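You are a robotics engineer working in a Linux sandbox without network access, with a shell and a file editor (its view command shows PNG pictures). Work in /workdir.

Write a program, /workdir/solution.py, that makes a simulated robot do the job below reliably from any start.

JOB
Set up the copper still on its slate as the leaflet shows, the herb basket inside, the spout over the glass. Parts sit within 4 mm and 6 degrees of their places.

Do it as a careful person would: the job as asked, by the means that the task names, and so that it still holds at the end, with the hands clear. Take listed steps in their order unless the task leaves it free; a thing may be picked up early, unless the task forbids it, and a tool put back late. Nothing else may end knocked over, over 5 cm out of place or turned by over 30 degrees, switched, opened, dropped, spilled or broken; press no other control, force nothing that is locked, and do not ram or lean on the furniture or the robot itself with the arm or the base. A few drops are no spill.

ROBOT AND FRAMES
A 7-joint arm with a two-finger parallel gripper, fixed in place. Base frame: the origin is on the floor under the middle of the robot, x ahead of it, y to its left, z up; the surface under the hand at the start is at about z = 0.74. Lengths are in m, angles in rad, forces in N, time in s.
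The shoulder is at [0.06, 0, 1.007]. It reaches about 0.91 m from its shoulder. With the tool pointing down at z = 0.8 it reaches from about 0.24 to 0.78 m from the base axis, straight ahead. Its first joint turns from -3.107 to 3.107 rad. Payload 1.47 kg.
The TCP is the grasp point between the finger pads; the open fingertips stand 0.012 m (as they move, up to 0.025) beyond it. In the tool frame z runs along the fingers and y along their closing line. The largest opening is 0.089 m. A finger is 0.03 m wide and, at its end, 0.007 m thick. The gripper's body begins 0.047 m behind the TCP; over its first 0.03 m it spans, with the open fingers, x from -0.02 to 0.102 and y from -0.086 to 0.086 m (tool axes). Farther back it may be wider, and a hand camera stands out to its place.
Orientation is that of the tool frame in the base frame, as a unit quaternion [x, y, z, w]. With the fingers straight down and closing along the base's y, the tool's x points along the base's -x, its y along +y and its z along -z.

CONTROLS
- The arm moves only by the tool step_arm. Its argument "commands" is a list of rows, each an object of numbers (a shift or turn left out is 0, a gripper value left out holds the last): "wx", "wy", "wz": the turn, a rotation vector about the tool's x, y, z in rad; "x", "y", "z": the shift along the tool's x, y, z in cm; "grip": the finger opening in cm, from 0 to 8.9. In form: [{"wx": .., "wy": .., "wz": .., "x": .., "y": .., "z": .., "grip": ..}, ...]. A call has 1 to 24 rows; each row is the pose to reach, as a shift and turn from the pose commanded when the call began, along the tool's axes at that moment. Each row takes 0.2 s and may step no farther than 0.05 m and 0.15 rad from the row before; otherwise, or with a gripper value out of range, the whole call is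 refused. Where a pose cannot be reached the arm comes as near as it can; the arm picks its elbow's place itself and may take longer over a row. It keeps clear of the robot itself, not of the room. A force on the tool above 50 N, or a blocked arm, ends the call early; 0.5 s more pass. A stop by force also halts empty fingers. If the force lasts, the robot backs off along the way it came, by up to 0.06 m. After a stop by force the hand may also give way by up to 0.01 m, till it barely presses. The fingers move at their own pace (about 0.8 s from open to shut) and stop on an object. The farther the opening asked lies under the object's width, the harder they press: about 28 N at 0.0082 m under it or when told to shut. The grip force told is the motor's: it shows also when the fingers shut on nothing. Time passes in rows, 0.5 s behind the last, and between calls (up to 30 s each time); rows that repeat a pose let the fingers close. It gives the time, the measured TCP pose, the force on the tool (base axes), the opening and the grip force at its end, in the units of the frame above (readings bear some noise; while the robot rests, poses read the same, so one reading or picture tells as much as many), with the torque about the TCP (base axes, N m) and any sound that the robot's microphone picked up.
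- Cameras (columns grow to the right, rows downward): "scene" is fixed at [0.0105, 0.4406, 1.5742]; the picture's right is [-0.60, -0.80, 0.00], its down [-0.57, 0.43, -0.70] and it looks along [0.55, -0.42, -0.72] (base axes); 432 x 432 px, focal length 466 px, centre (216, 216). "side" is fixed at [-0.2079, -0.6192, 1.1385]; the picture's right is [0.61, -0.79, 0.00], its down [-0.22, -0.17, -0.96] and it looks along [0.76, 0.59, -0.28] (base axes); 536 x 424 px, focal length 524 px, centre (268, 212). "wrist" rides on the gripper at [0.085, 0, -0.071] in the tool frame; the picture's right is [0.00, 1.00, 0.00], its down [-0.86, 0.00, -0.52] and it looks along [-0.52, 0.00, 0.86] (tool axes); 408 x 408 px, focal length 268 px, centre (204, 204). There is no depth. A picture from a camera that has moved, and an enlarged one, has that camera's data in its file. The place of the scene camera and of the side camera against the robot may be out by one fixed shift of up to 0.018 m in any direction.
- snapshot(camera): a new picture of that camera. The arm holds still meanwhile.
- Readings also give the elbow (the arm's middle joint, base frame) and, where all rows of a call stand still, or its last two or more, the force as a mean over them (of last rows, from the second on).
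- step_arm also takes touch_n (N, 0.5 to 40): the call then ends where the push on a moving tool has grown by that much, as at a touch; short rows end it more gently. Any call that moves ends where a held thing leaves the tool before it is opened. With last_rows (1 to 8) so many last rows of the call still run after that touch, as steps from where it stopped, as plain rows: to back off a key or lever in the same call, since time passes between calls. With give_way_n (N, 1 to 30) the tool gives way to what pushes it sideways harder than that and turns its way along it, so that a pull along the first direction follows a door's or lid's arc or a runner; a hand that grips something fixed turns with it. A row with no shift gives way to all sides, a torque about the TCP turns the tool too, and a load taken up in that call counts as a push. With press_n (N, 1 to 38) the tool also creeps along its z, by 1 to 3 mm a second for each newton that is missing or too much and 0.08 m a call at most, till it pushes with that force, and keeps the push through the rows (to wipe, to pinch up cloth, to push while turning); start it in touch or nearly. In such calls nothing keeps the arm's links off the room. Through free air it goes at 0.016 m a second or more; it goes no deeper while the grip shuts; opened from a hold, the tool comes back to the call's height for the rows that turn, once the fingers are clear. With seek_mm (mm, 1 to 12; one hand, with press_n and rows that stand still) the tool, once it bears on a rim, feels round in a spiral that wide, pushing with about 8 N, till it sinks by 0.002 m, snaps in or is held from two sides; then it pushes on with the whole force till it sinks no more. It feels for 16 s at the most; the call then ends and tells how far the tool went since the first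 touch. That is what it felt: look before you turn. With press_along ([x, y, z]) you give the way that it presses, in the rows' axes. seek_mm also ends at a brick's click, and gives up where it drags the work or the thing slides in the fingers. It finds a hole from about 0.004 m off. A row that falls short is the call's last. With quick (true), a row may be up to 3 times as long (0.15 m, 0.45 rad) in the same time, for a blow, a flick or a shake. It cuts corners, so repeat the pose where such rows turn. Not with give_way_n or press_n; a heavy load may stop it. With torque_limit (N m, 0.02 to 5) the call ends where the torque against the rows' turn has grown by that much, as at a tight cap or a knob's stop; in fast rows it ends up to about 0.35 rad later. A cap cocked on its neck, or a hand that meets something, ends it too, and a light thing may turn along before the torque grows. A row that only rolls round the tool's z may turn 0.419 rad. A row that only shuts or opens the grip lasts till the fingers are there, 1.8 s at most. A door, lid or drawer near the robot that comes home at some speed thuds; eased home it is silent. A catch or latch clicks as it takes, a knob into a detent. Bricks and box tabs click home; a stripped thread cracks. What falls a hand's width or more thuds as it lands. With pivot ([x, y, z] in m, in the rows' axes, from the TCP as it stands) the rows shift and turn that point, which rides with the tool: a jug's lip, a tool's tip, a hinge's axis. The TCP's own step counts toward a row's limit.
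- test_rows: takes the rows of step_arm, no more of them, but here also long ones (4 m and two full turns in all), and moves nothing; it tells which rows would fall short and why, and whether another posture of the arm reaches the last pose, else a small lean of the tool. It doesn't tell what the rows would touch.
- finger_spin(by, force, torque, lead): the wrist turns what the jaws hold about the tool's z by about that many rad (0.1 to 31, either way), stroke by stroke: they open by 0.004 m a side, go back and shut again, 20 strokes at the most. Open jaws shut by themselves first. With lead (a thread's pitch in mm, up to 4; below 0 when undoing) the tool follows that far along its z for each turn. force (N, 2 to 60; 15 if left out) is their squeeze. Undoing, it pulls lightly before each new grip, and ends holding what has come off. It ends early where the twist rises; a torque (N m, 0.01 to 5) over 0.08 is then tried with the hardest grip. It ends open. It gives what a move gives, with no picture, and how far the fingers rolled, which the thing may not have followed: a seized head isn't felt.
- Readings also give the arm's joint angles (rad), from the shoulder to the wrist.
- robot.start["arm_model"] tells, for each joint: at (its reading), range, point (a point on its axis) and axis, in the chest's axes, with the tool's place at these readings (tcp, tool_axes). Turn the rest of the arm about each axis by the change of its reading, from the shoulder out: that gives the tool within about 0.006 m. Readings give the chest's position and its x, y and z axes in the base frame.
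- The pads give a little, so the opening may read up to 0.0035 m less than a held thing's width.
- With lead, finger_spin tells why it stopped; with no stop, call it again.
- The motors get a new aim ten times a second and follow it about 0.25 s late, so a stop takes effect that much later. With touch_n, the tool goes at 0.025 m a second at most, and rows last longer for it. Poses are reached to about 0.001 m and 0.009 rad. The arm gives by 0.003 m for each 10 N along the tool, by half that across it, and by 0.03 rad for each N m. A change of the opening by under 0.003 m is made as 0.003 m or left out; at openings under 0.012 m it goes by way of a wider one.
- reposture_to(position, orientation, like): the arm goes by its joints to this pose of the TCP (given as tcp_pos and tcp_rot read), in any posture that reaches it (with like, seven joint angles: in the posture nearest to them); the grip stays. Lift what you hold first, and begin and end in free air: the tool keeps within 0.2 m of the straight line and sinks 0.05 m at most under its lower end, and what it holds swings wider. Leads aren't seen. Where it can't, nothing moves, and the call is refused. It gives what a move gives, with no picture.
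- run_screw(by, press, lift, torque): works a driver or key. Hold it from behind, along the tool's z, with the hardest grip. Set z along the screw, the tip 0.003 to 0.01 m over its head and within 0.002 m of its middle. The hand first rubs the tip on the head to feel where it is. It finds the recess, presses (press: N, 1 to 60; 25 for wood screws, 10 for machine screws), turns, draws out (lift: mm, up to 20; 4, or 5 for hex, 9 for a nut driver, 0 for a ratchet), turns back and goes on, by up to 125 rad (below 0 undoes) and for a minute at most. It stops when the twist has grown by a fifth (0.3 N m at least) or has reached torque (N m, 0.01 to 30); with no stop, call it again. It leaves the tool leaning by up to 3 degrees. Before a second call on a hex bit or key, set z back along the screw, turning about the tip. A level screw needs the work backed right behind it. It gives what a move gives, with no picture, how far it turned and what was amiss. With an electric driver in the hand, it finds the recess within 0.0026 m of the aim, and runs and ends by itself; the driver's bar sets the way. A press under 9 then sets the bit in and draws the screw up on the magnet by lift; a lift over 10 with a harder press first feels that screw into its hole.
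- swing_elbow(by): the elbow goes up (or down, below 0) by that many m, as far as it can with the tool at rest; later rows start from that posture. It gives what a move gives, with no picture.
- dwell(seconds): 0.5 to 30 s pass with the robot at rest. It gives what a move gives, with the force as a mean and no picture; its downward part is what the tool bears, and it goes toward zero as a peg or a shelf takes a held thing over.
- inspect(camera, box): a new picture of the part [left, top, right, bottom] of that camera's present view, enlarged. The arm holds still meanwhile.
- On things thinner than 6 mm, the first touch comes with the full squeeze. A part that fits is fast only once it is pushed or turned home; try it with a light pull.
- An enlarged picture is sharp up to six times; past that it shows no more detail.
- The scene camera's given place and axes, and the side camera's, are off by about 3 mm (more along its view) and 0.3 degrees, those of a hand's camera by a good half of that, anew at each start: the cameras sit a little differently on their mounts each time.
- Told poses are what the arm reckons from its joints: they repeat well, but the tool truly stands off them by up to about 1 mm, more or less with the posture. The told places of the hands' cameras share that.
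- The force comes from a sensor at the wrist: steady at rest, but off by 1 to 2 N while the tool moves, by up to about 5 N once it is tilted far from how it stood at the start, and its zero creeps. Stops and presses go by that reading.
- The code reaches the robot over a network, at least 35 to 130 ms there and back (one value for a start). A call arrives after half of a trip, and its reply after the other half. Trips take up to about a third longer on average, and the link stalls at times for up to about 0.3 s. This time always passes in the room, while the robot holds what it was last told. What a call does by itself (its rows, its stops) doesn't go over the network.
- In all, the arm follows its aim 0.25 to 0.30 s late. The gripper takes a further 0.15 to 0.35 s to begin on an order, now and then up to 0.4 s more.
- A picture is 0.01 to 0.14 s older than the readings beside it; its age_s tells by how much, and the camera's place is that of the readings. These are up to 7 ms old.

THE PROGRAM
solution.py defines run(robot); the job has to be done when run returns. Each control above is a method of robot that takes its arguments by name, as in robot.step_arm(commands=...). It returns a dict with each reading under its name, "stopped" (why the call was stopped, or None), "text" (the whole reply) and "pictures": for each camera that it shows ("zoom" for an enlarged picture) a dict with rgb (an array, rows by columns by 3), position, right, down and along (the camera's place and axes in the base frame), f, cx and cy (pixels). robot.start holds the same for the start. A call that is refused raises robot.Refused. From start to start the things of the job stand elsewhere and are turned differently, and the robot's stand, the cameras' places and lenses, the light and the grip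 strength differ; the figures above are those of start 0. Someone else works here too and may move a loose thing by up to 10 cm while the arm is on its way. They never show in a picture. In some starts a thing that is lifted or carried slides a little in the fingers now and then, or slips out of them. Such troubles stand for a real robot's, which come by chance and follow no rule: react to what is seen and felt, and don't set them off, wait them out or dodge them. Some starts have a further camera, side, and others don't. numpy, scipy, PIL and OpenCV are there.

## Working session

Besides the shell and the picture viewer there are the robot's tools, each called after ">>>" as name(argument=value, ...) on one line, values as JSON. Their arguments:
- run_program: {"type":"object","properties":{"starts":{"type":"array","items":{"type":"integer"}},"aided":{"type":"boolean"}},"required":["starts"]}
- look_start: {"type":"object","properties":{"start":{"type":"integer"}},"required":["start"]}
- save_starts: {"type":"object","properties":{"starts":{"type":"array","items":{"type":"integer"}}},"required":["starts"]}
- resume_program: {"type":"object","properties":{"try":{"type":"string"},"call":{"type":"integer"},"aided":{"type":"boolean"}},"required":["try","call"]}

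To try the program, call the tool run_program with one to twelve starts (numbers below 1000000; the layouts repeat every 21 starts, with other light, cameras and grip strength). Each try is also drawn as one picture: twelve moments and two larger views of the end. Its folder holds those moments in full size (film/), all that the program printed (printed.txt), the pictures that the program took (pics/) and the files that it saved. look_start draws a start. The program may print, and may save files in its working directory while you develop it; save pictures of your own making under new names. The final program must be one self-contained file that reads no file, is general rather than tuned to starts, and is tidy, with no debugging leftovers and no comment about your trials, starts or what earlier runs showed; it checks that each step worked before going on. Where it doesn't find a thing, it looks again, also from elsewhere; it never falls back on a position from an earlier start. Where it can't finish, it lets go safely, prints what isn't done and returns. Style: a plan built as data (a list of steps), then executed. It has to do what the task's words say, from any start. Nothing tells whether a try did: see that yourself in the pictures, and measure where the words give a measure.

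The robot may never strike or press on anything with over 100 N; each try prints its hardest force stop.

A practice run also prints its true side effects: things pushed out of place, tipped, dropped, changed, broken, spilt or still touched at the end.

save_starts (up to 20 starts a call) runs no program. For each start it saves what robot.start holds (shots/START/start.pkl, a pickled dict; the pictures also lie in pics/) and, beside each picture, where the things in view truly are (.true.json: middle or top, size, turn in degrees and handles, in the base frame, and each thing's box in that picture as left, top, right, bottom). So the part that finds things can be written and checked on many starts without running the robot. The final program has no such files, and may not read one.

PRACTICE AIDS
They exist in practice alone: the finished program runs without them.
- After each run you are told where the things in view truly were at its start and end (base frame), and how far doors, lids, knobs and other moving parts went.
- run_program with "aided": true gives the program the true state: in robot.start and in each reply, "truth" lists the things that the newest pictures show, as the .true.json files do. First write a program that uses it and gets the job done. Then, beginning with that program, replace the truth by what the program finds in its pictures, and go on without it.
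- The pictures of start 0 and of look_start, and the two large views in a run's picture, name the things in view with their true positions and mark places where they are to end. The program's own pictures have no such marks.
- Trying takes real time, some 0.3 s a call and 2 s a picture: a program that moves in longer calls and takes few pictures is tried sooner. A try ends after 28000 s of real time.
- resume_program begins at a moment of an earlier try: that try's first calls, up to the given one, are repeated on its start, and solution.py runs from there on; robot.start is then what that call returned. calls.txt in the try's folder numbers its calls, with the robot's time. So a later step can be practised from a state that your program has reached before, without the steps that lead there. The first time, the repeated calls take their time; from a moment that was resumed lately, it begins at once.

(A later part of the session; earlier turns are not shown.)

```bash
cd /workdir && cat src/m7.py
```

```text
from m6 import *
# ---------------------------------------------------------------- the job

@dataclass
class Step:
    """A part and its seat. Each joint is (what bears it, a point of that, the part's point that rests there)."""
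    part: str
    task: str
    joints: list
    depth: float


ORIGIN = (0, 0, 0)
PLAN = [
    Step('burner', 'burner in the big ring', [('slate', (-80, 0, 18), ORIGIN)], 6 * MM),
    Step('glass', 'glass in the end ring', [('slate', (106, 0, 18), ORIGIN)], 6 * MM),
    Step('trivet', 'trivet in its three sockets', [('slate', (-80, 0, 18), ORIGIN)], 11 * MM),
    Step('boiler', 'boiler on the trivet', [('trivet', (0, 0, 56), (0, 0, 12))], 12 * MM),
    Step('basket', 'herb basket in the boiler', [('boiler', (0, 0, 78), (0, 0, 34))], 34 * MM),
    Step('dome', 'dome on the boiler', [('boiler', (0, 0, 66), ORIGIN)], 33 * MM),
    Step('pot', 'cooling pot in its stand, spout over the glass', [('slate', (40, 0, 68), ORIGIN)], 9 * MM),
    Step('pipe', 'pipe in dome and pot', [('dome', (0, 0, 72), (0, 0, 51)), ('pot', (0, 0, 95), (120, 0, 14))],
         14 * MM),
    Step('thermometer', 'thermometer in the pipe', [('pipe', (0, 0, 93), (0, 0, 18))], 18 * MM),
]
AXES = np.array([(-80, 0, 0), (40, 0, 0), (106, 0, 0)]) * MM  # where the parts stack up on the slate
PLAY = 0.4 * MM

# These two cannot stand on the table. Righted, they hang in a socket, turned any way, for a new grasp.
STOWING = {
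    'pipe': Step('pipe', 'pipe on its holder', [('holder', (0, 0, 67), (0, 0, 51))], 14 * MM),
    'thermometer': replace(PLAN[-1], task='thermometer hung in the pipe'),
}

# From these stops the hand's camera looks straight down.
SURVEY = [tool_at(bearing * DEGREE, radius, 1.1, tilt_y=-31 * DEGREE)
          for radius, bearings in ((0.55, (-50, -30, -10, 10, 30, 50)), (0.36, (55, 20, -20, -55)))
          for bearing in bearings]
SECOND_SURVEY = [shifted(stop, -0.04 * Z - 0.07 * X) for stop in SURVEY[:6]]
AT_REST = tool_at(0, 0.3, 1.12)
BIGGEST_FIRST = ['holder', 'pipe', 'boiler', 'pot', 'dome', 'trivet', 'basket', 'burner', 'glass', 'thermometer']
CONFIRMED = 0.45
GOES = 10


class Job:
    def __init__(self, robot):
        self.robot = robot
        self.arm = Arm(robot)
        self.things = {}
        self.planner = Planner(self.arm, self.things)
        self.built = ['slate']
        self.lost = set()
        self.grip = self.load = self.tone = self.clutter = None
        self.lens = lens = robot.start['pictures']['wrist']
        axes = Rotation.from_matrix(np.c_[lens['right'], lens['down'], lens['along']]).as_matrix()
        self.mount = inverse(self.arm.tool) @ pose(lens['position'], axes)

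    # ---- looking

    def look(self, points=None, margin=0.0):
        """A new view, enlarged round the points if any are given."""
        self.arm.rest()
        tool = self.arm.tool
        camera, screens = tool @ self.mount, [hand(tool, self.arm.opening), *self.things.values()]
        if points is None:
            return View(self.robot.snapshot(camera='wrist')['pictures']['wrist'], camera, screens)
        whole = View(self.lens, camera, screens)
        pixels = whole.project(points)
        low, high = np.clip([pixels.min(0), pixels.max(0)], 0, whole.size)
        side = (high - low).max() + 2 * margin * whole.scale(points.mean(0))
        side = int(np.clip(side, whole.size.min() / 6, whole.size.min()))
        left, top = np.clip((low + high - side) / 2, 0, whole.size - side).astype(int).tolist()
        reply = self.robot.inspect(camera='wrist', box=[left, top, left + side, top + side])
        return View(reply['pictures']['zoom'], camera, screens)

    def views_from(self, stops, points=None, margin=0.0):
        views = []
        for stop in stops:
            self.travel(stop, WIDEST)
            views.append(self.look(points, margin))
        return views

    def shift(self, names, motion):
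        for name in names:
            self.things[name].pose = motion @ self.things[name].pose

    def measure(self, names, span):
        """Looks at things that stand together and refits them within the span; tells whether they showed."""
        things = [self.things[name] for name in names]
        view = self.look(np.concatenate([thing.points for thing in things]), span + 5 * MM)
        first, pivot, grain = things[0], things[0].middle, span / 8
        radius, standing = first.shape.radius, lean(first.pose) < 0.05
        turns = 0 if first.shape.round and standing else round(min(span, 0.2 * radius) / grain)
        twists = twist_grid((shift_by(X * grain), 8), (shift_by(Y * grain), 8), (turn_by(Z * grain / radius), turns))
        start = search(things, [view], twists, pivot, grain)
        start = best_spin(first.moved(start), [view]) @ start
        motion, share = refine(things, [view], on_table(3 * MM, 3 * DEGREE), pivot, start)
        trace('measure', names, view, motion, share, self)
        if share > CONFIRMED:
            self.shift(names, motion)
        return share > CONFIRMED

    def spot(self, name, views):
        """Finds a standing thing in views from above, or else in further ones."""
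        for stops in ([], SECOND_SURVEY):
            views += self.views_from(stops)
            finder = Finder(views, self.tone)
            thing = finder.best([finder.slid_home(guess) for guess in self.usual(name) + finder.guesses(name)])
            if thing:
                self.things[name] = thing
                for view in views:
                    view.screens.append(thing)
                return
        raise Mishap(f'the {name} is nowhere to be seen')

    def usual(self, name):
        """The pipe as it waits on its holder; the other things have no usual place."""
        return [Thing(name, SHAPES[name], self.goal(STOWING[name]))] if name == 'pipe' else []

    def calibrate(self):
        """Measures the slate from all sides, and with it how the camera sits on the hand."""
        slate, sightings = self.things['slate'], []
        stops = self.planner.viewpoints(slate.middle, 0.3, self.mount, (-110, -40, 40, 110))
        for view in self.views_from(stops, slate.points, 10 * MM):
            seen, share = sighted(slate, view)
            trace('measure', ['slate'], view, seen.pose @ inverse(slate.pose), share, self)
            if share > CONFIRMED:
                sightings.append((view, seen))
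        if len(sightings) < 2:
            raise Mishap('the slate does not show clearly')
        slate.pose, error = calibrate(slate, sightings)
        self.mount = self.mount @ error
        trace('calibrate', ['slate'], view, error, 0, self)
        return error

    def survey(self):
        """Finds all that stands on the table."""
        self.arm.set_opening(WIDEST)
        self.arm.move(line(self.arm.tool, shifted(self.arm.tool, Z * (1.1 - self.arm.tool[2, 3])), 30 * MM))
        self.arm.reposture(SURVEY[0])
        views = self.views_from(SURVEY)
        self.tone = table_tone(views)
        self.spot('slate', views)
        self.spot('leaflet', views)
        error = self.calibrate()
        for view in views:
            view.camera = view.camera @ error
        for name in BIGGEST_FIRST:
            self.spot(name, views)
        self.clutter = Finder(views, self.tone).stray_colours()

    def study(self, name, point, hints):
        """Looks closely at a place; gives the part if it is there, however it lies."""
        shape = SHAPES[name]
        stops = self.planner.viewpoints(point, 0.24, self.mount, (-120, 0, 120))
        finder = Finder(self.views_from(stops, point[None], shape.radius + 25 * MM), self.tone)
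        trace('study', [name], None, (finder.views, point, hints), 0, self)
        leanings = [pose(axes=turn(X * tilt * DEGREE) @ turn(Z * roll * DEGREE))
                    for tilt in range(20, 180, 20) for roll in ([0] if shape.round else range(0, 360, 45))]
        near = [hint for hint in hints if np.linalg.norm(hint.middle - point) < 30 * MM]
        for tilts in (shape.rests(), leanings):
            thing = finder.best([finder.turned_home(guess) for guess in near + finder.fallen(name, point, tilts)])
            if thing and refine([thing], finder.views, any_way(MM, DEGREE), thing.middle)[1] > CONFIRMED:
                return at_rest(thing)
        return None

    def seek(self, step):
        """Looks for a part that is not where it was thought to be: close by, then everywhere."""
        name, last = step.part, self.things.pop(step.part)
        hints = self.usual(name) + [last, replace(last, pose=self.goal(step))]
        stops = ranked([(-np.linalg.norm(stop[:3, 3] - last.middle), stop) for stop in SURVEY])
        cells = np.moveaxis(np.indices(self.clutter[name].shape), 0, -1) * COARSE_CELL + AREA_LOW
        nearness = 1 / (1 + (np.linalg.norm(cells - last.middle[:2], axis=-1) / 0.25) ** 2)
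        views = []
        try:
            for more in (stops[:4], stops[4:]):
                views += self.views_from(more)
                finder = Finder(views, self.tone)
                new = finder.stray_colours()[name] - cv2.dilate(self.clutter[name], np.ones((3, 3)))
                new = cv2.GaussianBlur(np.maximum(new * nearness, 0) ** 2, (0, 0), last.shape.radius / 2 / COARSE_CELL)
                places = [(score, place + Z * (TABLE + 20 * MM))
                          for score, place in peaks(new, COARSE_CELL, 2, 1.5 * last.shape.radius)]
                places += [(1, hint.middle) for hint in hints if finder.rating(finder.turned_home(hint)) > FOUND]
                trace('seek', [name], None, (views, places, self.clutter[name]), 0, self)
                for point in ranked(places):
                    thing = self.study(name, point, hints)
                    if thing:
                        last = thing
                        self.lost.discard(name)
                        return
            raise Mishap(f'the {name} is nowhere to be seen')
        finally:
            self.things[name] = last

    # ---- handling

    def unwind(self):
        """Brings an elbow that has wandered sideways back up, in free air."""
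        if abs(self.arm.joints[2]) > 1.2:
            bearing, radius = station(self.arm.tool)[:2]
            high = tool_at(bearing, np.clip(radius, 0.42, 0.55), 1.15)
            trace('unwind', ['slate'], None, self.arm.joints, 0, self)
            self.arm.follow(self.planner.way(high, self.arm.opening))
            with contextlib.suppress(self.robot.Refused):
                self.arm.reposture(high)

    def travel(self, target, opening=None):
        if self.load:
            self.arm.move(self.planner.way(target, self.arm.opening, self.load))
            self.things[self.load.name].pose = self.arm.tool @ self.load.pose
        else:
            self.unwind()
            self.arm.move(self.planner.way(target, max(opening, self.arm.opening)))
            if abs(opening - self.arm.opening) > 2 * MM:
                self.arm.set_opening(opening)

    def group(self, step):
        """The things that stand together at the step's seat, the lowest first."""
        return ['holder'] if step is STOWING['pipe'] else self.built

    def plumbed(self, point):
        """The point moved within a joint's play toward the slate's nearest axis, so that plays do not add up."""
        off = min((carry(self.things['slate'].pose, AXES) - point) * [1, 1, 0], key=np.linalg.norm)
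        return point + unit(off) * min(np.linalg.norm(off), PLAY)

    def goal(self, step):
        """The part's pose on its seat, from where its bearers stand now."""
        seats = np.array([carry(self.things[name].pose, np.array(at) * MM) for name, at, _ in step.joints])
        if step in PLAN:
            seats = np.array([self.plumbed(seat) for seat in seats])
        own = np.mean([point for _, _, point in step.joints], axis=0) * MM
        span = seats[-1] - seats[0]
        yaw = np.arctan2(span[1], span[0]) if len(seats) > 1 else heading(self.things[self.group(step)[0]].pose)
        return upright(seats.mean(0) - turn(Z * yaw) @ own, yaw)

    def destinations(self, step, seat=True):
        """Where the part may be brought, the best first: its seat, upright aside, less tipped, or just turned."""
        def aside(attitudes, drop=0.0):
            return Destination(np.array([shifted(settled(shape, axes, spot), Z * drop) for axes in attitudes]))

        part, stowing = self.things[step.part], STOWING.get(step.part)
        shape, spot, tipped = part.shape, self.planner.free_spot(part), lean(part.pose)
        yaws = [turn(Z * yaw * DEGREE) for yaw in range(0, 360, 20)]
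        turned = [yaw @ part.pose[:3, :3] for yaw in yaws]
        better = []
        if seat and (tipped < 0.4 or step.part == 'thermometer'):
            better.append(Destination(alike(self.goal(step), shape.period), step, step.depth))
        if stowing and (seat or step.part == 'pipe'):
            better.append(Destination(self.planner.hanging(part, self.goal(stowing)), stowing, stowing.depth))
        if not stowing:
            better.append(aside(yaws))
        if tipped > 100 * DEGREE and step.part != 'pipe':
            for rest, drop in itertools.product(sorted(shape.rests()[1:], key=lean), (0, 10 * MM)):
                rolls = alike(rest, shape.period % FULL_TURN)[:, :3, :3]
                if lean(rest) < tipped - 0.4:
                    better.append(aside([yaw @ roll for yaw in yaws[::2] for roll in rolls], drop))
        yield from better
        handy = [axes for axes in turned if any(
            self.planner.grasp(replace(part, pose=settled(shape, axes, spot)), other, 15) for other in better)]
        for attitudes, drop in itertools.product(filter(None, (handy, turned)), (0, 12 * MM)):
            yield aside(attitudes, drop)

    def choose(self, step):
        """The grip and grasp that get the part farthest."""
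        part = self.things[step.part]
        for destination in self.destinations(step):
            choice = self.planner.grasp(part, destination, 15) or self.planner.grasp(part, destination, 5)
            if choice:
                return choice
        raise Mishap(f'there is no way to take the {step.part}')

    def pick(self, step):
        name, part = step.part, self.things[step.part]
        for _ in range(3):
            planned = part.pose
            self.grip, grasp = self.choose(step)
            self.travel(backed(planned @ grasp, HOVER), self.grip.opening)
            self.lost.add(name)
            if not self.measure([name], 12 * MM):
                raise Mishap(f'the {name} is not where it was')
            if np.dot(apart(planned, part.pose), [1, 0.05]) < 6 * MM:
                break
        grip, tool = self.grip, part.pose @ grasp
        try:
            self.arm.move(line(self.arm.tool, backed(tool, HOVER - 10 * MM), 10 * MM))
            self.arm.move(line(self.arm.tool, tool, 5 * MM), touch_n=4)
            self.arm.settle(tool)
            if not self.measure([name], 3 * MM):
                raise Mishap(f'the {name} is not between the fingers')
            self.arm.set_opening(grip.width - 12 * MM)
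            trace('gripped', [name], None, None, self.arm.opening, self)
            if abs(self.arm.opening - grip.width) > 3.5 * MM:
                raise Mishap(f'the fingers missed the {name}')
        except Mishap:
            self.arm.set_opening(grip.opening)
            self.arm.follow(line(self.arm.tool, backed(tool, HOVER), 10 * MM))
            raise
        self.load = part.moved(inverse(self.arm.tool))
        self.load.pose[1, 3] -= carry(self.load.pose, grip.low)[1]  # the fingers centre it
        self.arm.move(line(self.arm.tool, shifted(self.arm.tool, self.planner.way_out(self.load)), 8 * MM))

    def holding(self):
        return bool(self.load) and self.arm.opening > max(self.grip.width - 5 * MM, 2 * MM)

    def check_load(self):
        """Measures how the part lies in the fingers; gives the view, or None if it does not show."""
        name, grip = self.load.name, self.grip
        part = self.things[name]
        view = self.look(self.load.moved(self.arm.tool).points, 12 * MM)
        part.pose = self.arm.tool @ self.load.pose
        if not self.holding():
            raise Mishap(f'the {name} slipped out')
        x, y, z = self.arm.tool[:3, :3].T
        pivot, axis = carry(part.pose, (grip.low + grip.high) / 2), part.pose[:3, :3] @ grip.axis
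        freedom = [shift_by(x * 2 * MM), shift_by(z * 2 * MM), shift_by(y * 0.3 * MM), turn_by(y * 2 * DEGREE),
                   turn_by(axis * 2 * DEGREE), turn_by(np.cross(axis, y) * 0.3 * DEGREE)]
        twists = twist_grid((shift_by(x * MM), 7), (shift_by(z * 1.5 * MM), 7), (turn_by(y * 2 * DEGREE), 6))
        starts = np.eye(4), search([part], [view], twists, pivot, MM)
        unmoved, slid = (refine([part], [view], freedom, pivot, start) for start in starts)
        start = slid[0] if slid[1] > unmoved[1] + 0.05 else unmoved[0]
        motion, share = refine([part], [view], freedom, pivot, best_spin(part.moved(start), [view], doubt=1) @ start)
        trace('load', [name], view, motion, share, self)
        if share < CONFIRMED:
            return None
        self.shift([name], motion)
        self.load = part.moved(inverse(self.arm.tool))
        return view

    def aim(self, goal, height=0.0):
        """The tool's pose that holds the load that high over the goal."""
        return shifted(goal, Z * height) @ inverse(self.load.pose)

    def lower(self, home):
        """Lowers the load till it bears; tells whether the tool has got home."""
        short = np.inf
        while True:
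            before, (x, y, z) = short, self.arm.tool[:3, 3]
            below = pose((x, y, home[2, 3] - 3 * MM), self.arm.tool[:3, :3])
            stopped = self.arm.follow(line(self.arm.tool, below, MM), touch_n=4)
            short = self.arm.tool[2, 3] - home[2, 3]
            trace('lowered', [self.load.name], None, stopped and stopped[:50], short / MM, self)
            if not self.holding():
                raise Mishap(f'the {self.load.name} slipped out')
            if short < 2 * MM or short > before - 0.7 * MM:
                return short < 2.5 * MM

    def release(self):
        """Opens the fingers and draws the hand back."""
        self.things[self.load.name].pose = self.arm.tool @ self.load.pose
        self.load = None
        self.arm.set_opening(self.grip.opening)
        self.arm.follow(line(self.arm.tool, backed(self.arm.tool, HOVER), 10 * MM))

    def seat(self, step, goal):
        """Puts the load on its seat; tells whether it went home."""
        def sitting():
            period = self.load.shape.period if step in PLAN else 0
            return nearest_alike(self.arm.tool @ self.load.pose, self.goal(step), period)

        group = self.group(step)
        self.travel(self.aim(goal, step.depth + LIFT))
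        if not self.measure(group, 6 * MM):
            before = self.things.pop(group[0]).pose
            self.spot(group[0], self.views_from(SURVEY[:6]))
            self.shift(group[1:], self.things[group[0]].pose @ inverse(before))
            raise Mishap(f'the {group[0]} was not where it had been')
        self.check_load()
        for _ in range(3):
            self.arm.move(line(self.arm.tool, self.aim(sitting(), step.depth + 4 * MM), 8 * MM))
            view = self.check_load()
            if not view:
                return False
            for name, at, _ in step.joints:
                bearer = self.things[name]
                motion, share = refine([bearer], [view], on_table(0.5 * MM, 0.1 * DEGREE), carry(bearer.pose, np.array(at) * MM))
                trace('measure', [name], view, motion, share, self)
                if share > CONFIRMED:
                    self.shift([name], motion)
            self.arm.settle(self.aim(sitting(), step.depth + 4 * MM))
            if self.lower(self.aim(sitting())):
                return True
        self.arm.move(line(self.arm.tool, shifted(self.arm.tool, Z * (step.depth + 4 * MM)), 5 * MM))
        return False

    def set_down(self, goal):
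        """Puts the load on the table."""
        self.travel(self.aim(goal, LIFT))
        self.check_load()
        self.arm.move(line(self.arm.tool, self.aim(goal, 6 * MM), 8 * MM))
        self.lower(self.aim(goal))
        return True

    def deliver(self, step, seat=True):
        """Leaves the load at the best destination that takes it; tells whether that is its seat."""
        for destination in self.destinations(step, seat):
            goal, _ = self.planner.goal(self.load, self.grip, inverse(self.load.pose), destination, slack=MM)
            if goal is not None and (self.seat(destination.step, goal) if destination.step else self.set_down(goal)):
                self.release()
                if lean(goal) < 0.05 and destination.step is not STOWING['pipe']:  # the pipe sags there
                    self.things[step.part] = at_rest(self.things[step.part])
                    self.lost.discard(step.part)
                return destination.step is step
        raise Mishap(f'there is no place for the {step.part}')

    def sits(self, step):
        """Looks whether the part is on its seat."""
        part = self.things[step.part]
        part.pose = goal = nearest_alike(part.pose, self.goal(step), part.shape.period)
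        if self.arm.tool[2, 2] > -np.cos(25 * DEGREE):  # a tilted hand sees too little of the top
            for stop in itertools.islice(self.planner.viewpoints(part.middle, 0.2, self.mount, (0, 60, -60)), 1):
                self.travel(stop, WIDEST)
        return self.measure([step.part], 5 * MM) and np.less(apart(goal, part.pose), (3 * MM, 4 * DEGREE)).all()

    def go(self, step):
        """One go at a step, from wherever the last one ended; tells whether the part now sits."""
        if not self.holding():
            self.load = None
            if step.part in self.lost:
                self.seek(step)
            self.pick(step)
        self.check_load()
        if not self.deliver(step):
            return False
        if not self.sits(step):
            self.lost.add(step.part)
            raise Mishap(f'the {step.part} is not on its seat')
        return True

    def do(self, step):
        for _ in range(GOES):
            try:
                if self.go(step):
                    self.built.append(step.part)
                    return
            except (Mishap, self.robot.Refused) as mishap:
                trace('MISHAP', [step.part], None, mishap, 0, self)
                self.arm.rest()
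        raise Mishap(f'the {step.part} would not go to its seat')

    def let_go(self):
        """Leaves the load in a good place if there is one, and else on whatever lies below it."""
        with contextlib.suppress(Mishap, self.robot.Refused):
            self.deliver(next(step for step in PLAN if step.part == self.load.name), seat=False)
        if self.holding():
            part = self.load.moved(self.arm.tool)
            self.lower(self.aim(settled(part.shape, part.pose[:3, :3], part.middle)))
            self.release()

    def withdraw(self):
        """Puts down what is still held and takes the hand away."""
        if self.holding():
            self.let_go()
        self.load = None
        self.travel(AT_REST, WIDEST)


def run(robot):
    job = Job(robot)
    try:
        job.survey()
        for step in PLAN:
            job.do(step)
    except (Mishap, robot.Refused) as trouble:
        print(f'Stopped: {trouble}.')
    try:
        job.withdraw()
    except (Mishap, robot.Refused) as trouble:
        print(f'The hand could not withdraw: {trouble}.')
    for step in PLAN:
        if step.part not in job.built:
            print(f'Not done: {step.task}.')
```

```bash
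cd /workdir && cat src/build.py src/m1.py src/m2.py
```

```text
import re,sys,glob
final='final' in sys.argv
parts=[]
for f in sorted(glob.glob('/workdir/src/m[0-9].py')):
    s=open(f).read()
    s=re.sub(r'^from m\d import \*\n','',s)
    parts.append(s.rstrip()+'\n')
s='\n\n'.join(parts)
if final: s=re.sub(r'^ *trace\(.*\n','',s,flags=re.M)
else: s+=open('/workdir/src/tail.py').read()
open('/workdir/solution.py','w').write(s)
print(len(s.split('\n')),'lines')
for a in sys.argv[1:]:
    if a.endswith('.py'): open('/workdir/solution.py','a').write(open(a).read())
"""Sets up the copper still on its slate, in the order of the leaflet.

Every thing on the table is known as a solid model. The hand's camera finds the things by
matching these models, and measures each part and its seat again just before they meet.
Lengths are in metres, apart from the model tables, which are in millimetres.
"""
import contextlib
import functools
import itertools
from dataclasses import dataclass, replace

import cv2
import numpy as np
from scipy.spatial import ConvexHull
from scipy.spatial.transform import Rotation

TABLE = 0.74
MM = 1e-3
DEGREE = np.pi / 180
FULL_TURN = 2 * np.pi
X, Y, Z = np.eye(3)


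# ---------------------------------------------------------------- poses

def unit(v):
    return v / (np.linalg.norm(v, axis=-1, keepdims=True) + 1e-12)


def turn(vector):
    return cv2.Rodrigues(np.asarray(vector, float))[0]


def turn_vector(matrix):
    return Rotation.from_matrix(matrix).as_rotvec()


def wrapped(angle, period=FULL_TURN):
    return (angle + period / 2) % period - period / 2


def pose(position=(0, 0, 0), axes=np.eye(3)):
    T = np.eye(4)
    T[:3, :3], T[:3, 3] = axes, position
    return T


def inverse(T):
    return pose(-T[:3, :3].T @ T[:3, 3], T[:3, :3].T)


def carry(T, points):
    return points @ T[:3, :3].T + T[:3, 3]


def shifted(T, shift):
    return pose(T[:3, 3] + shift, T[:3, :3])


def nudged(T, twist, pivot):
    """T turned by twist[3:] about the pivot and shifted by twist[:3]."""
    R = turn(twist[3:])
    return pose(pivot + twist[:3] + R @ (T[:3, 3] - pivot), R @ T[:3, :3])


def heading(T):
    return np.arctan2(T[1, 0] - T[0, 1], T[0, 0] + T[1, 1])


def lean(T):
    return np.arccos(np.clip(T[2, 2], -1, 1))


def upright(position, yaw=0.0):
    return pose(position, turn(Z * yaw))


def circle(count):
    angles = (np.arange(count) + 0.5) * FULL_TURN / count
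    return np.c_[np.cos(angles), np.sin(angles), np.zeros(count)]


def between(a, b, spacing):
    """Evenly spread points on the line from a to b."""
    count = max(1, round(np.linalg.norm(b - a) / spacing))
    return a + ((np.arange(count) + 0.5) / count)[:, None] * (b - a)


# ---------------------------------------------------------------- solids
# A solid gives its signed distance from points, its skin (points and normals)
# and the edges that an eye sees on it (points and directions).

class Turned:
    """A solid of revolution; its outline (r, z) runs out along the bottom, up, and back in."""
    CELL = 0.25 * MM
    RIM = 12 * MM

    def __init__(self, colour, outline, at=(0, 0)):
        self.colour = colour
        self.at = np.array([*at, 0]) * MM
        self.corners = np.array(outline, float) * MM
        self.ends = np.roll(self.corners, -1, axis=0)
        self.normals = unit(self.ends - self.corners)[:, ::-1] * [1, -1]
        self.on_axis = (self.corners[:, 0] == 0) & (self.ends[:, 0] == 0)
        lengths = np.linalg.norm(self.ends - self.corners, axis=1)
        rounded = np.minimum(lengths, np.roll(lengths, 1)) > 4.5 * MM
        bends = (self.normals * np.roll(self.normals, 1, axis=0)).sum(1)
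        self.sharp = bends < np.where(rounded, 0.7, 0.93)
        self.table = None

    def tabulate(self):
        self.low = np.array([0, self.corners[:, 1].min() - self.RIM])
        shape = ((self.corners.max(0) + self.RIM - self.low) / self.CELL).astype(int) + 1
        cells = np.indices(shape).transpose(1, 2, 0) * self.CELL + self.low
        gap, inside = np.full(shape, np.inf), np.zeros(shape, bool)
        for a, b in zip(self.corners[~self.on_axis], self.ends[~self.on_axis]):
            share = np.clip((cells - a) @ (b - a) / ((b - a) @ (b - a)), 0, 1)
            gap = np.minimum(gap, np.linalg.norm(cells - a - share[..., None] * (b - a), axis=-1))
            if a[1] != b[1]:
                r = a[0] + (cells[..., 1] - a[1]) * (b[0] - a[0]) / (b[1] - a[1])
                inside ^= ((a[1] > cells[..., 1]) != (b[1] > cells[..., 1])) & (cells[..., 0] < r)
        self.table = np.where(inside, -gap, gap)

    def distance(self, points):
        if self.table is None:
            self.tabulate()
        i = np.hypot(points[..., 0] - self.at[0], points[..., 1] - self.at[1]) / self.CELL
        j = (points[..., 2] - self.low[1]) / self.CELL
        ii, jj = np.minimum(i, self.table.shape[0] - 1), np.clip(j, 0, self.table.shape[1] - 1)
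        inner = self.table[(ii + 0.5).astype(int), (jj + 0.5).astype(int)]
        beyond = np.hypot(i - ii, j - jj) * self.CELL
        return np.where(beyond > 0, np.maximum(np.hypot(inner, beyond), beyond + self.RIM), inner)

    def skin(self, spacing):
        for a, b, n in zip(*(v[~self.on_axis] for v in (self.corners, self.ends, self.normals))):
            for r, z in between(a, b, spacing):
                ring = circle(max(4, round(FULL_TURN * r / spacing)))
                yield self.at + ring * r + Z * z, ring * n[0] + Z * n[1]

    def edges(self, eye, spacing):
        eye = eye - self.at
        for k, (r, z) in enumerate(self.corners):
            if r == 0:
                continue
            ring = circle(max(12, round(FULL_TURN * r / spacing)))
            sight = eye - (ring * r + Z * z)
            before, after = (((ring * n[0] + Z * n[1]) * sight).sum(1) > 0
                             for n in (self.normals[k - 1], self.normals[k]))
            ring = ring[before | after if self.sharp[k] else before != after]
            yield self.at + ring * r + Z * z, np.cross(Z, ring)
        for a, b, n in zip(self.corners, self.ends, self.normals):
            cosine = (n[0] * a[0] + n[1] * (a[1] - eye[2])) / (n[0] * np.hypot(*eye[:2]) + 1e-12)
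            if abs(cosine) < 1 and a[0] > 0:
                for side in (-1, 1):
                    angle = np.arctan2(eye[1], eye[0]) + side * np.arccos(cosine)
                    plane = np.array([[np.cos(angle), np.sin(angle), 0], Z])
                    points = between(a, b, spacing) @ plane
                    yield self.at + points, np.tile(unit(b - a) @ plane, (len(points), 1))


class Tube:
    """A round tube along a path of points (x, z) in the plane y = 0."""

    def __init__(self, colour, radius, path):
        self.colour, self.radius = colour, radius * MM
        points = np.insert(np.array(path, float), 1, 0, axis=1) * MM
        self.runs = list(zip(points, points[1:]))

    def distance(self, points):
        gap = np.inf
        for a, b in self.runs:
            share = np.clip((points - a) @ (b - a) / ((b - a) @ (b - a)), 0, 1)
            gap = np.minimum(gap, np.linalg.norm(points - a - share[..., None] * (b - a), axis=-1))
        return gap - self.radius

    def skin(self, spacing):
        for a, b in self.runs:
            ring = circle(8)[:, :2] @ np.array([Y, np.cross(unit(b - a), Y)])
            for middle in between(a, b, spacing):
                yield middle + ring * self.radius, ring

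    def edges(self, eye, spacing):
        for a, b in self.runs:
            middles = between(a, b, spacing)
            across = unit(np.cross(b - a, eye - middles)) * self.radius
            for side in (-1, 1):
                yield middles + side * across, np.tile(unit(b - a), (len(middles), 1))


class Block:
    """A box between two corners, in a frame of its own if one is given."""

    def __init__(self, colour, low, high, frame=np.eye(4)):
        self.colour = colour
        self.half = (np.array(high) - low) * MM / 2
        self.frame = frame @ pose((np.array(high) + low) * MM / 2)

    def distance(self, points):
        over = abs((points - self.frame[:3, 3]) @ self.frame[:3, :3]) - self.half
        return np.linalg.norm(np.maximum(over, 0), axis=-1) + np.minimum(over.max(-1), 0)

    def skin(self, spacing):
        for axis, side in itertools.product(range(3), (-1, 1)):
            spans = [np.linspace(-h, h, int(np.ceil(2 * h / spacing)) + 1) for h in self.half]
            spans[axis] = [side * self.half[axis]]
            points = np.stack(np.meshgrid(*spans), -1).reshape(-1, 3)
            yield carry(self.frame, points), np.tile(side * self.frame[:3, axis], (len(points), 1))

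    def edges(self, eye, spacing):
        eye = carry(inverse(self.frame), eye)
        for axis, sides in itertools.product(range(3), itertools.product((-1, 1), repeat=2)):
            signs = np.insert(sides, axis, 0)
            if (signs * eye > self.half).any():
                reach = np.eye(3)[axis] * self.half
                points = between(signs * self.half - reach, signs * self.half + reach, spacing)
                yield carry(self.frame, points), np.tile(self.frame[:3, axis], (len(points), 1))


class Shape:
    """A rigid thing made of solids, its body first; those not turned about its z axis are its marks.

    It looks the same after a turn about z by its period (0: by any turn)."""

    def __init__(self, solids, period=0.0, spacing=3 * MM):
        self.solids, self.period = solids, period
        self.marks = [solid for solid in solids if not isinstance(solid, Turned) or solid.at.any()]
        self.round = solids[0] not in self.marks
        self.clarity = 0.75 if solids[0].colour == 'glass' else 1.0  # how much of its edges can show
        patches = [(p, n, [s.colour] * len(p)) for s in solids for p, n in s.skin(spacing)]
        points, normals, colours = (np.concatenate(column) for column in zip(*patches))
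        outside = self.distance(points + normals * 0.4 * MM) > 0
        self.points, self.normals, self.colours = points[outside], normals[outside], colours[outside]
        self.low, self.high = points.min(0), points.max(0)
        self.middle = (self.low + self.high) / 2
        if self.round:
            self.middle[:2] = 0
        self.radius = np.linalg.norm(points - self.middle, axis=1).max()

    def distance(self, points):
        return np.min([solid.distance(points) for solid in self.solids], axis=0)

    @functools.cache
    def rests(self):
        """The poses in which the shape can stand or lie on the table, upright first."""
        planes, centre = ConvexHull(self.points).equations, self.points.mean(0)
        found = [upright(Z * TABLE)]
        for *down, offset in planes[np.argsort(-planes @ np.r_[centre, 1])]:
            foot = centre - np.multiply(down, centre @ down + offset)
            T = pose(Z * (TABLE - offset), Rotation.align_vectors([-Z], [down])[0].as_matrix())
            known = any(abs(lean(T) - lean(U)) < 0.2 and (self.round or T[2, :3] @ U[2, :3] > 0.9) for U in found)
            if not known and (planes @ np.r_[foot, 1]).max() < 0.2 * MM:
                found.append(T)
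        return found

    def hides(self, points, eye):
        """Which of the points this shape hides from the eye (both in the shape's frame)."""
        rays = unit(eye - points)
        nearest = ((self.middle - points) * rays).sum(1)
        miss = np.linalg.norm(points + rays * nearest[:, None] - self.middle, axis=1)
        half = np.sqrt(np.maximum(self.radius ** 2 - miss ** 2, 0))
        reach = np.maximum(nearest - half, 0.8 * MM)
        end = np.minimum(nearest + half, np.linalg.norm(eye - points, axis=1))
        hidden, live = np.zeros(len(points), bool), np.flatnonzero(reach < end)
        while len(live):
            gap = self.distance(points[live] + rays[live] * reach[live, None])
            hidden[live] = gap < -0.25 * MM
            reach[live] += np.maximum(gap, 1.2 * MM)
            live = live[~hidden[live] & (reach[live] < end[live])]
        return hidden

    def edges(self, eye, spacing, marks_only=False):
        """Points and directions of the edges that show from the eye."""
        solids = self.marks if marks_only else self.solids
        found = [edge for solid in solids for edge in solid.edges(eye, spacing)]
        points, directions = (np.concatenate(column) for column in zip(*found))
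        shown = ~self.hides(points, eye)
        return points[shown], directions[shown]
from m1 import *
# ---------------------------------------------------------------- the still and what stands by it

def rod(colour, radius, low, high, at=(0, 0)):
    return Turned(colour, [(0, low), (radius, low), (radius, high), (0, high)], at)


def peg(colour, radius, low, high, at=(0, 0)):
    """A rod with a tapered foot."""
    return Turned(colour, [(0, low), (radius - 1.6, low), (radius, low + 3.7), (radius, high), (0, high)], at)


def collar(colour, radius, bore, low, high, at=(0, 0)):
    """A ring with a chamfered mouth."""
    return Turned(colour, [(bore, low), (radius, low), (radius, high), (bore + 1.3, high),
                           (bore, high - 1.6)], at)


def panel(colour, left, bottom, right, top):
    """A rectangle printed on the leaflet."""
    return Block(colour, (left, -0.1, bottom), (right, 0, top), SHEET)


SHEET = pose((0, -92 * MM, 4 * MM), turn(X * -29 * DEGREE))
LEGS = 45.5 * np.array([(0, 1), (-0.866, -0.5), (0.866, -0.5)])

SHAPES = {
    'slate': Shape([
        Block('slate', (-144, -64.3, 0), (144, 64.3, 18)),
        collar('brass', 24.45, 20.65, 18, 24, (-80, 0)),
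        collar('brass', 22.45, 18.6, 18, 24, (106, 0)),
        *[collar('brass', 8, 4.05, 18, 29, leg + (-80, 0)) for leg in LEGS],
        rod('copper', 34, 18, 68, (40, 0)),
        collar('brass', 34, 28.75, 68, 77, (40, 0))], FULL_TURN, 5 * MM),
    'holder': Shape([
        Block('wood', (-19.7, -24.7, 0), (189.8, 24.7, 11.7)),
        collar('wood', 11.8, 5.6, 11.7, 67),
        collar('wood', 11.8, 5.6, 11.7, 30, (120, 0)),
        collar('wood', 7.9, 3.2, 11.7, 33, (170, 0))], FULL_TURN, 5 * MM),
    'leaflet': Shape([
        Block('paper', (-210, 0, 0), (210, 4, 297), SHEET),
        panel('paper', -202, 6, 202, 94), panel('paper', -202, 181, 202, 268),
        panel('paper', -101, 6, 0, 268), panel('paper', 101, 6, 202, 268),
        panel('slate', 108, 23, 198, 63)], FULL_TURN, 10 * MM),
    'burner': Shape([
        Turned('brass', [(0, 0), (18.4, 0), (19.85, 1.5), (19.85, 20), (7.9, 27), (6, 27), (6, 31), (0, 31)]),
        Turned('pale', [(0, 31), (3, 31), (3.55, 37), (0, 37)])]),
    'glass': Shape([
        Turned('glass', [(0, 0), (16.6, 0), (18.1, 2.3), (19.9, 42.2), (21, 43.2), (20, 44.3), (18.9, 43.2),
                         (16, 6.3), (0, 6.3)])]),
    'trivet': Shape([
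        collar('iron', 42.25, 36.8, 42, 56),
        *[peg('iron', 3.4, 0, 54, leg) for leg in LEGS]], FULL_TURN / 3),
    'boiler': Shape([
        Turned('copper', [(0, 0), (30, 0), (35.3, 4), (35.3, 9), (41.7, 10), (45.8, 19), (46.5, 28), (45.5, 37),
                          (42.1, 45), (34.3, 54), (25, 60), (25, 63), (28.9, 63), (28.9, 66), (25, 66),
                          (24.9, 77), (24.2, 78), (21.3, 78), (21.3, 4), (0, 4)])]),
    'basket': Shape([
        Turned('steel', [(0, 0), (17.6, 0), (20.65, 3), (20.65, 34), (0, 34)]),
        rod('pale', 23.7, 34, 36),
        Turned('herb', [(0, 36), (19.9, 36), (13, 37.7), (0, 37.7)]),
        Turned('pale', [(0, 37.7), (6, 37.7), (6, 52.8), (4.5, 54.8), (0, 54.8)])]),
    'dome': Shape([
        Turned('copper', [(0, 20), (25.8, 20), (25.8, 0), (28.9, 0), (28.9, 14), (33.5, 21), (35.75, 29),
                          (33.5, 37), (24.35, 46), (9.5, 53.5), (9.5, 72), (6.85, 72), (5.55, 70.3),
                          (5.55, 22), (0, 22)])]),
    'pot': Shape([
        Turned('copper', [(0, 0), (26, 0), (27.9, 2), (27.9, 70), (29.1, 71.5), (28, 73), (26.5, 71.5),
                          (0, 71.5)]),
        collar('copper', 9.6, 5.5, 60, 95),
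        Tube('brass', 2.5, [(27, 20.9), (56.8, 17.1), (58.8, 14.6), (61.4, 6.5)])], FULL_TURN),
    'pipe': Shape([
        peg('copper', 4.95, 0, 14, (120, 0)), rod('brass', 8.45, 14, 18, (120, 0)),
        peg('copper', 4.95, 37, 51), rod('brass', 8.45, 51, 55),
        rod('copper', 7, 55, 73), collar('brass', 7, 3, 73, 93),
        Tube('copper', 4.95, [(4, 63.3), (33, 76.1), (39, 77.8), (46, 78), (100, 67.35), (108, 64.4),
                              (114, 60.3), (117.1, 55), (120, 47), (120, 18)])], FULL_TURN),
    'thermometer': Shape([
        Turned('steel', [(0, 0), (1.3, 0), (2.6, 3), (2.6, 17.7), (14.95, 21), (14.95, 31.9), (0, 31.9)]),
        rod('pale', 13, 31, 32),
        Block('red', (1, -0.5, 31), (7.8, 0.5, 32.1), upright((0, 0, 0), 198 * DEGREE))], FULL_TURN),
}


@dataclass(eq=False)
class Thing:
    name: str
    shape: Shape
    pose: np.ndarray

    @property
    def middle(self):
        return carry(self.pose, self.shape.middle)

    @property
    def points(self):
        return carry(self.pose, self.shape.points)

    def moved(self, motion):
        return replace(self, pose=motion @ self.pose)

    def distance(self, points):
        return self.shape.distance(carry(inverse(self.pose), points))

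    def hides(self, points, eye):
        back = inverse(self.pose)
        return self.shape.hides(carry(back, points), carry(back, eye))


# ---------------------------------------------------------------- the hand, in the tool's frame

WIDEST = 0.0889
PAD = np.array([(x, 0, z) for x in range(-14, 15, 2) for z in range(-29, 0, 2)]) * MM  # from the fingertip's middle


def fingertip(opening):
    """How far the fingertips stand beyond the TCP."""
    return np.sqrt(0.055 ** 2 - (opening / 2 - 0.009) ** 2) - 0.030


@functools.lru_cache(maxsize=None)
def hand_shape(opening_mm):
    y, z = opening_mm / 2, fingertip(opening_mm * MM) / MM
    finger = [(16, y, y + 7, z - 42, z), (8, y + 7, y + 14, z - 42, z - 8), (15, y + 2, y + 26, z - 58, z - 38),
              (11, y + 2, y + 38, z - 68, z - 48), (7, 20, min(87, y + 51), -90, z - 58)]
    boxes = [((-x, min(side * a, side * b), low), (x, max(side * a, side * b), high))
             for x, a, b, low, high in finger for side in (-1, 1)]
    boxes += [((-24, -52, -100), (30, 52, -46)), ((-45, -52, -250), (45, 52, -100)),
              ((-58, -18, -118), (-24, 18, -80))]
    return Shape([Block('iron', low, high) for low, high in boxes], FULL_TURN, 25 * MM)


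CAMERA_SHAPE = Shape([Block('iron', (74, -15, -98), (111, 15, -64)), Block('iron', (35, -6, -127), (80, 6, -85))],
                     FULL_TURN, 25 * MM)


@functools.lru_cache(maxsize=None)
def hand_corners(opening_mm):
    points = np.r_[hand_shape(opening_mm).points, CAMERA_SHAPE.points]
    return points[ConvexHull(points).vertices]


def hand(tool, opening):
    return Thing('hand', hand_shape(round(opening / MM)), tool)
```

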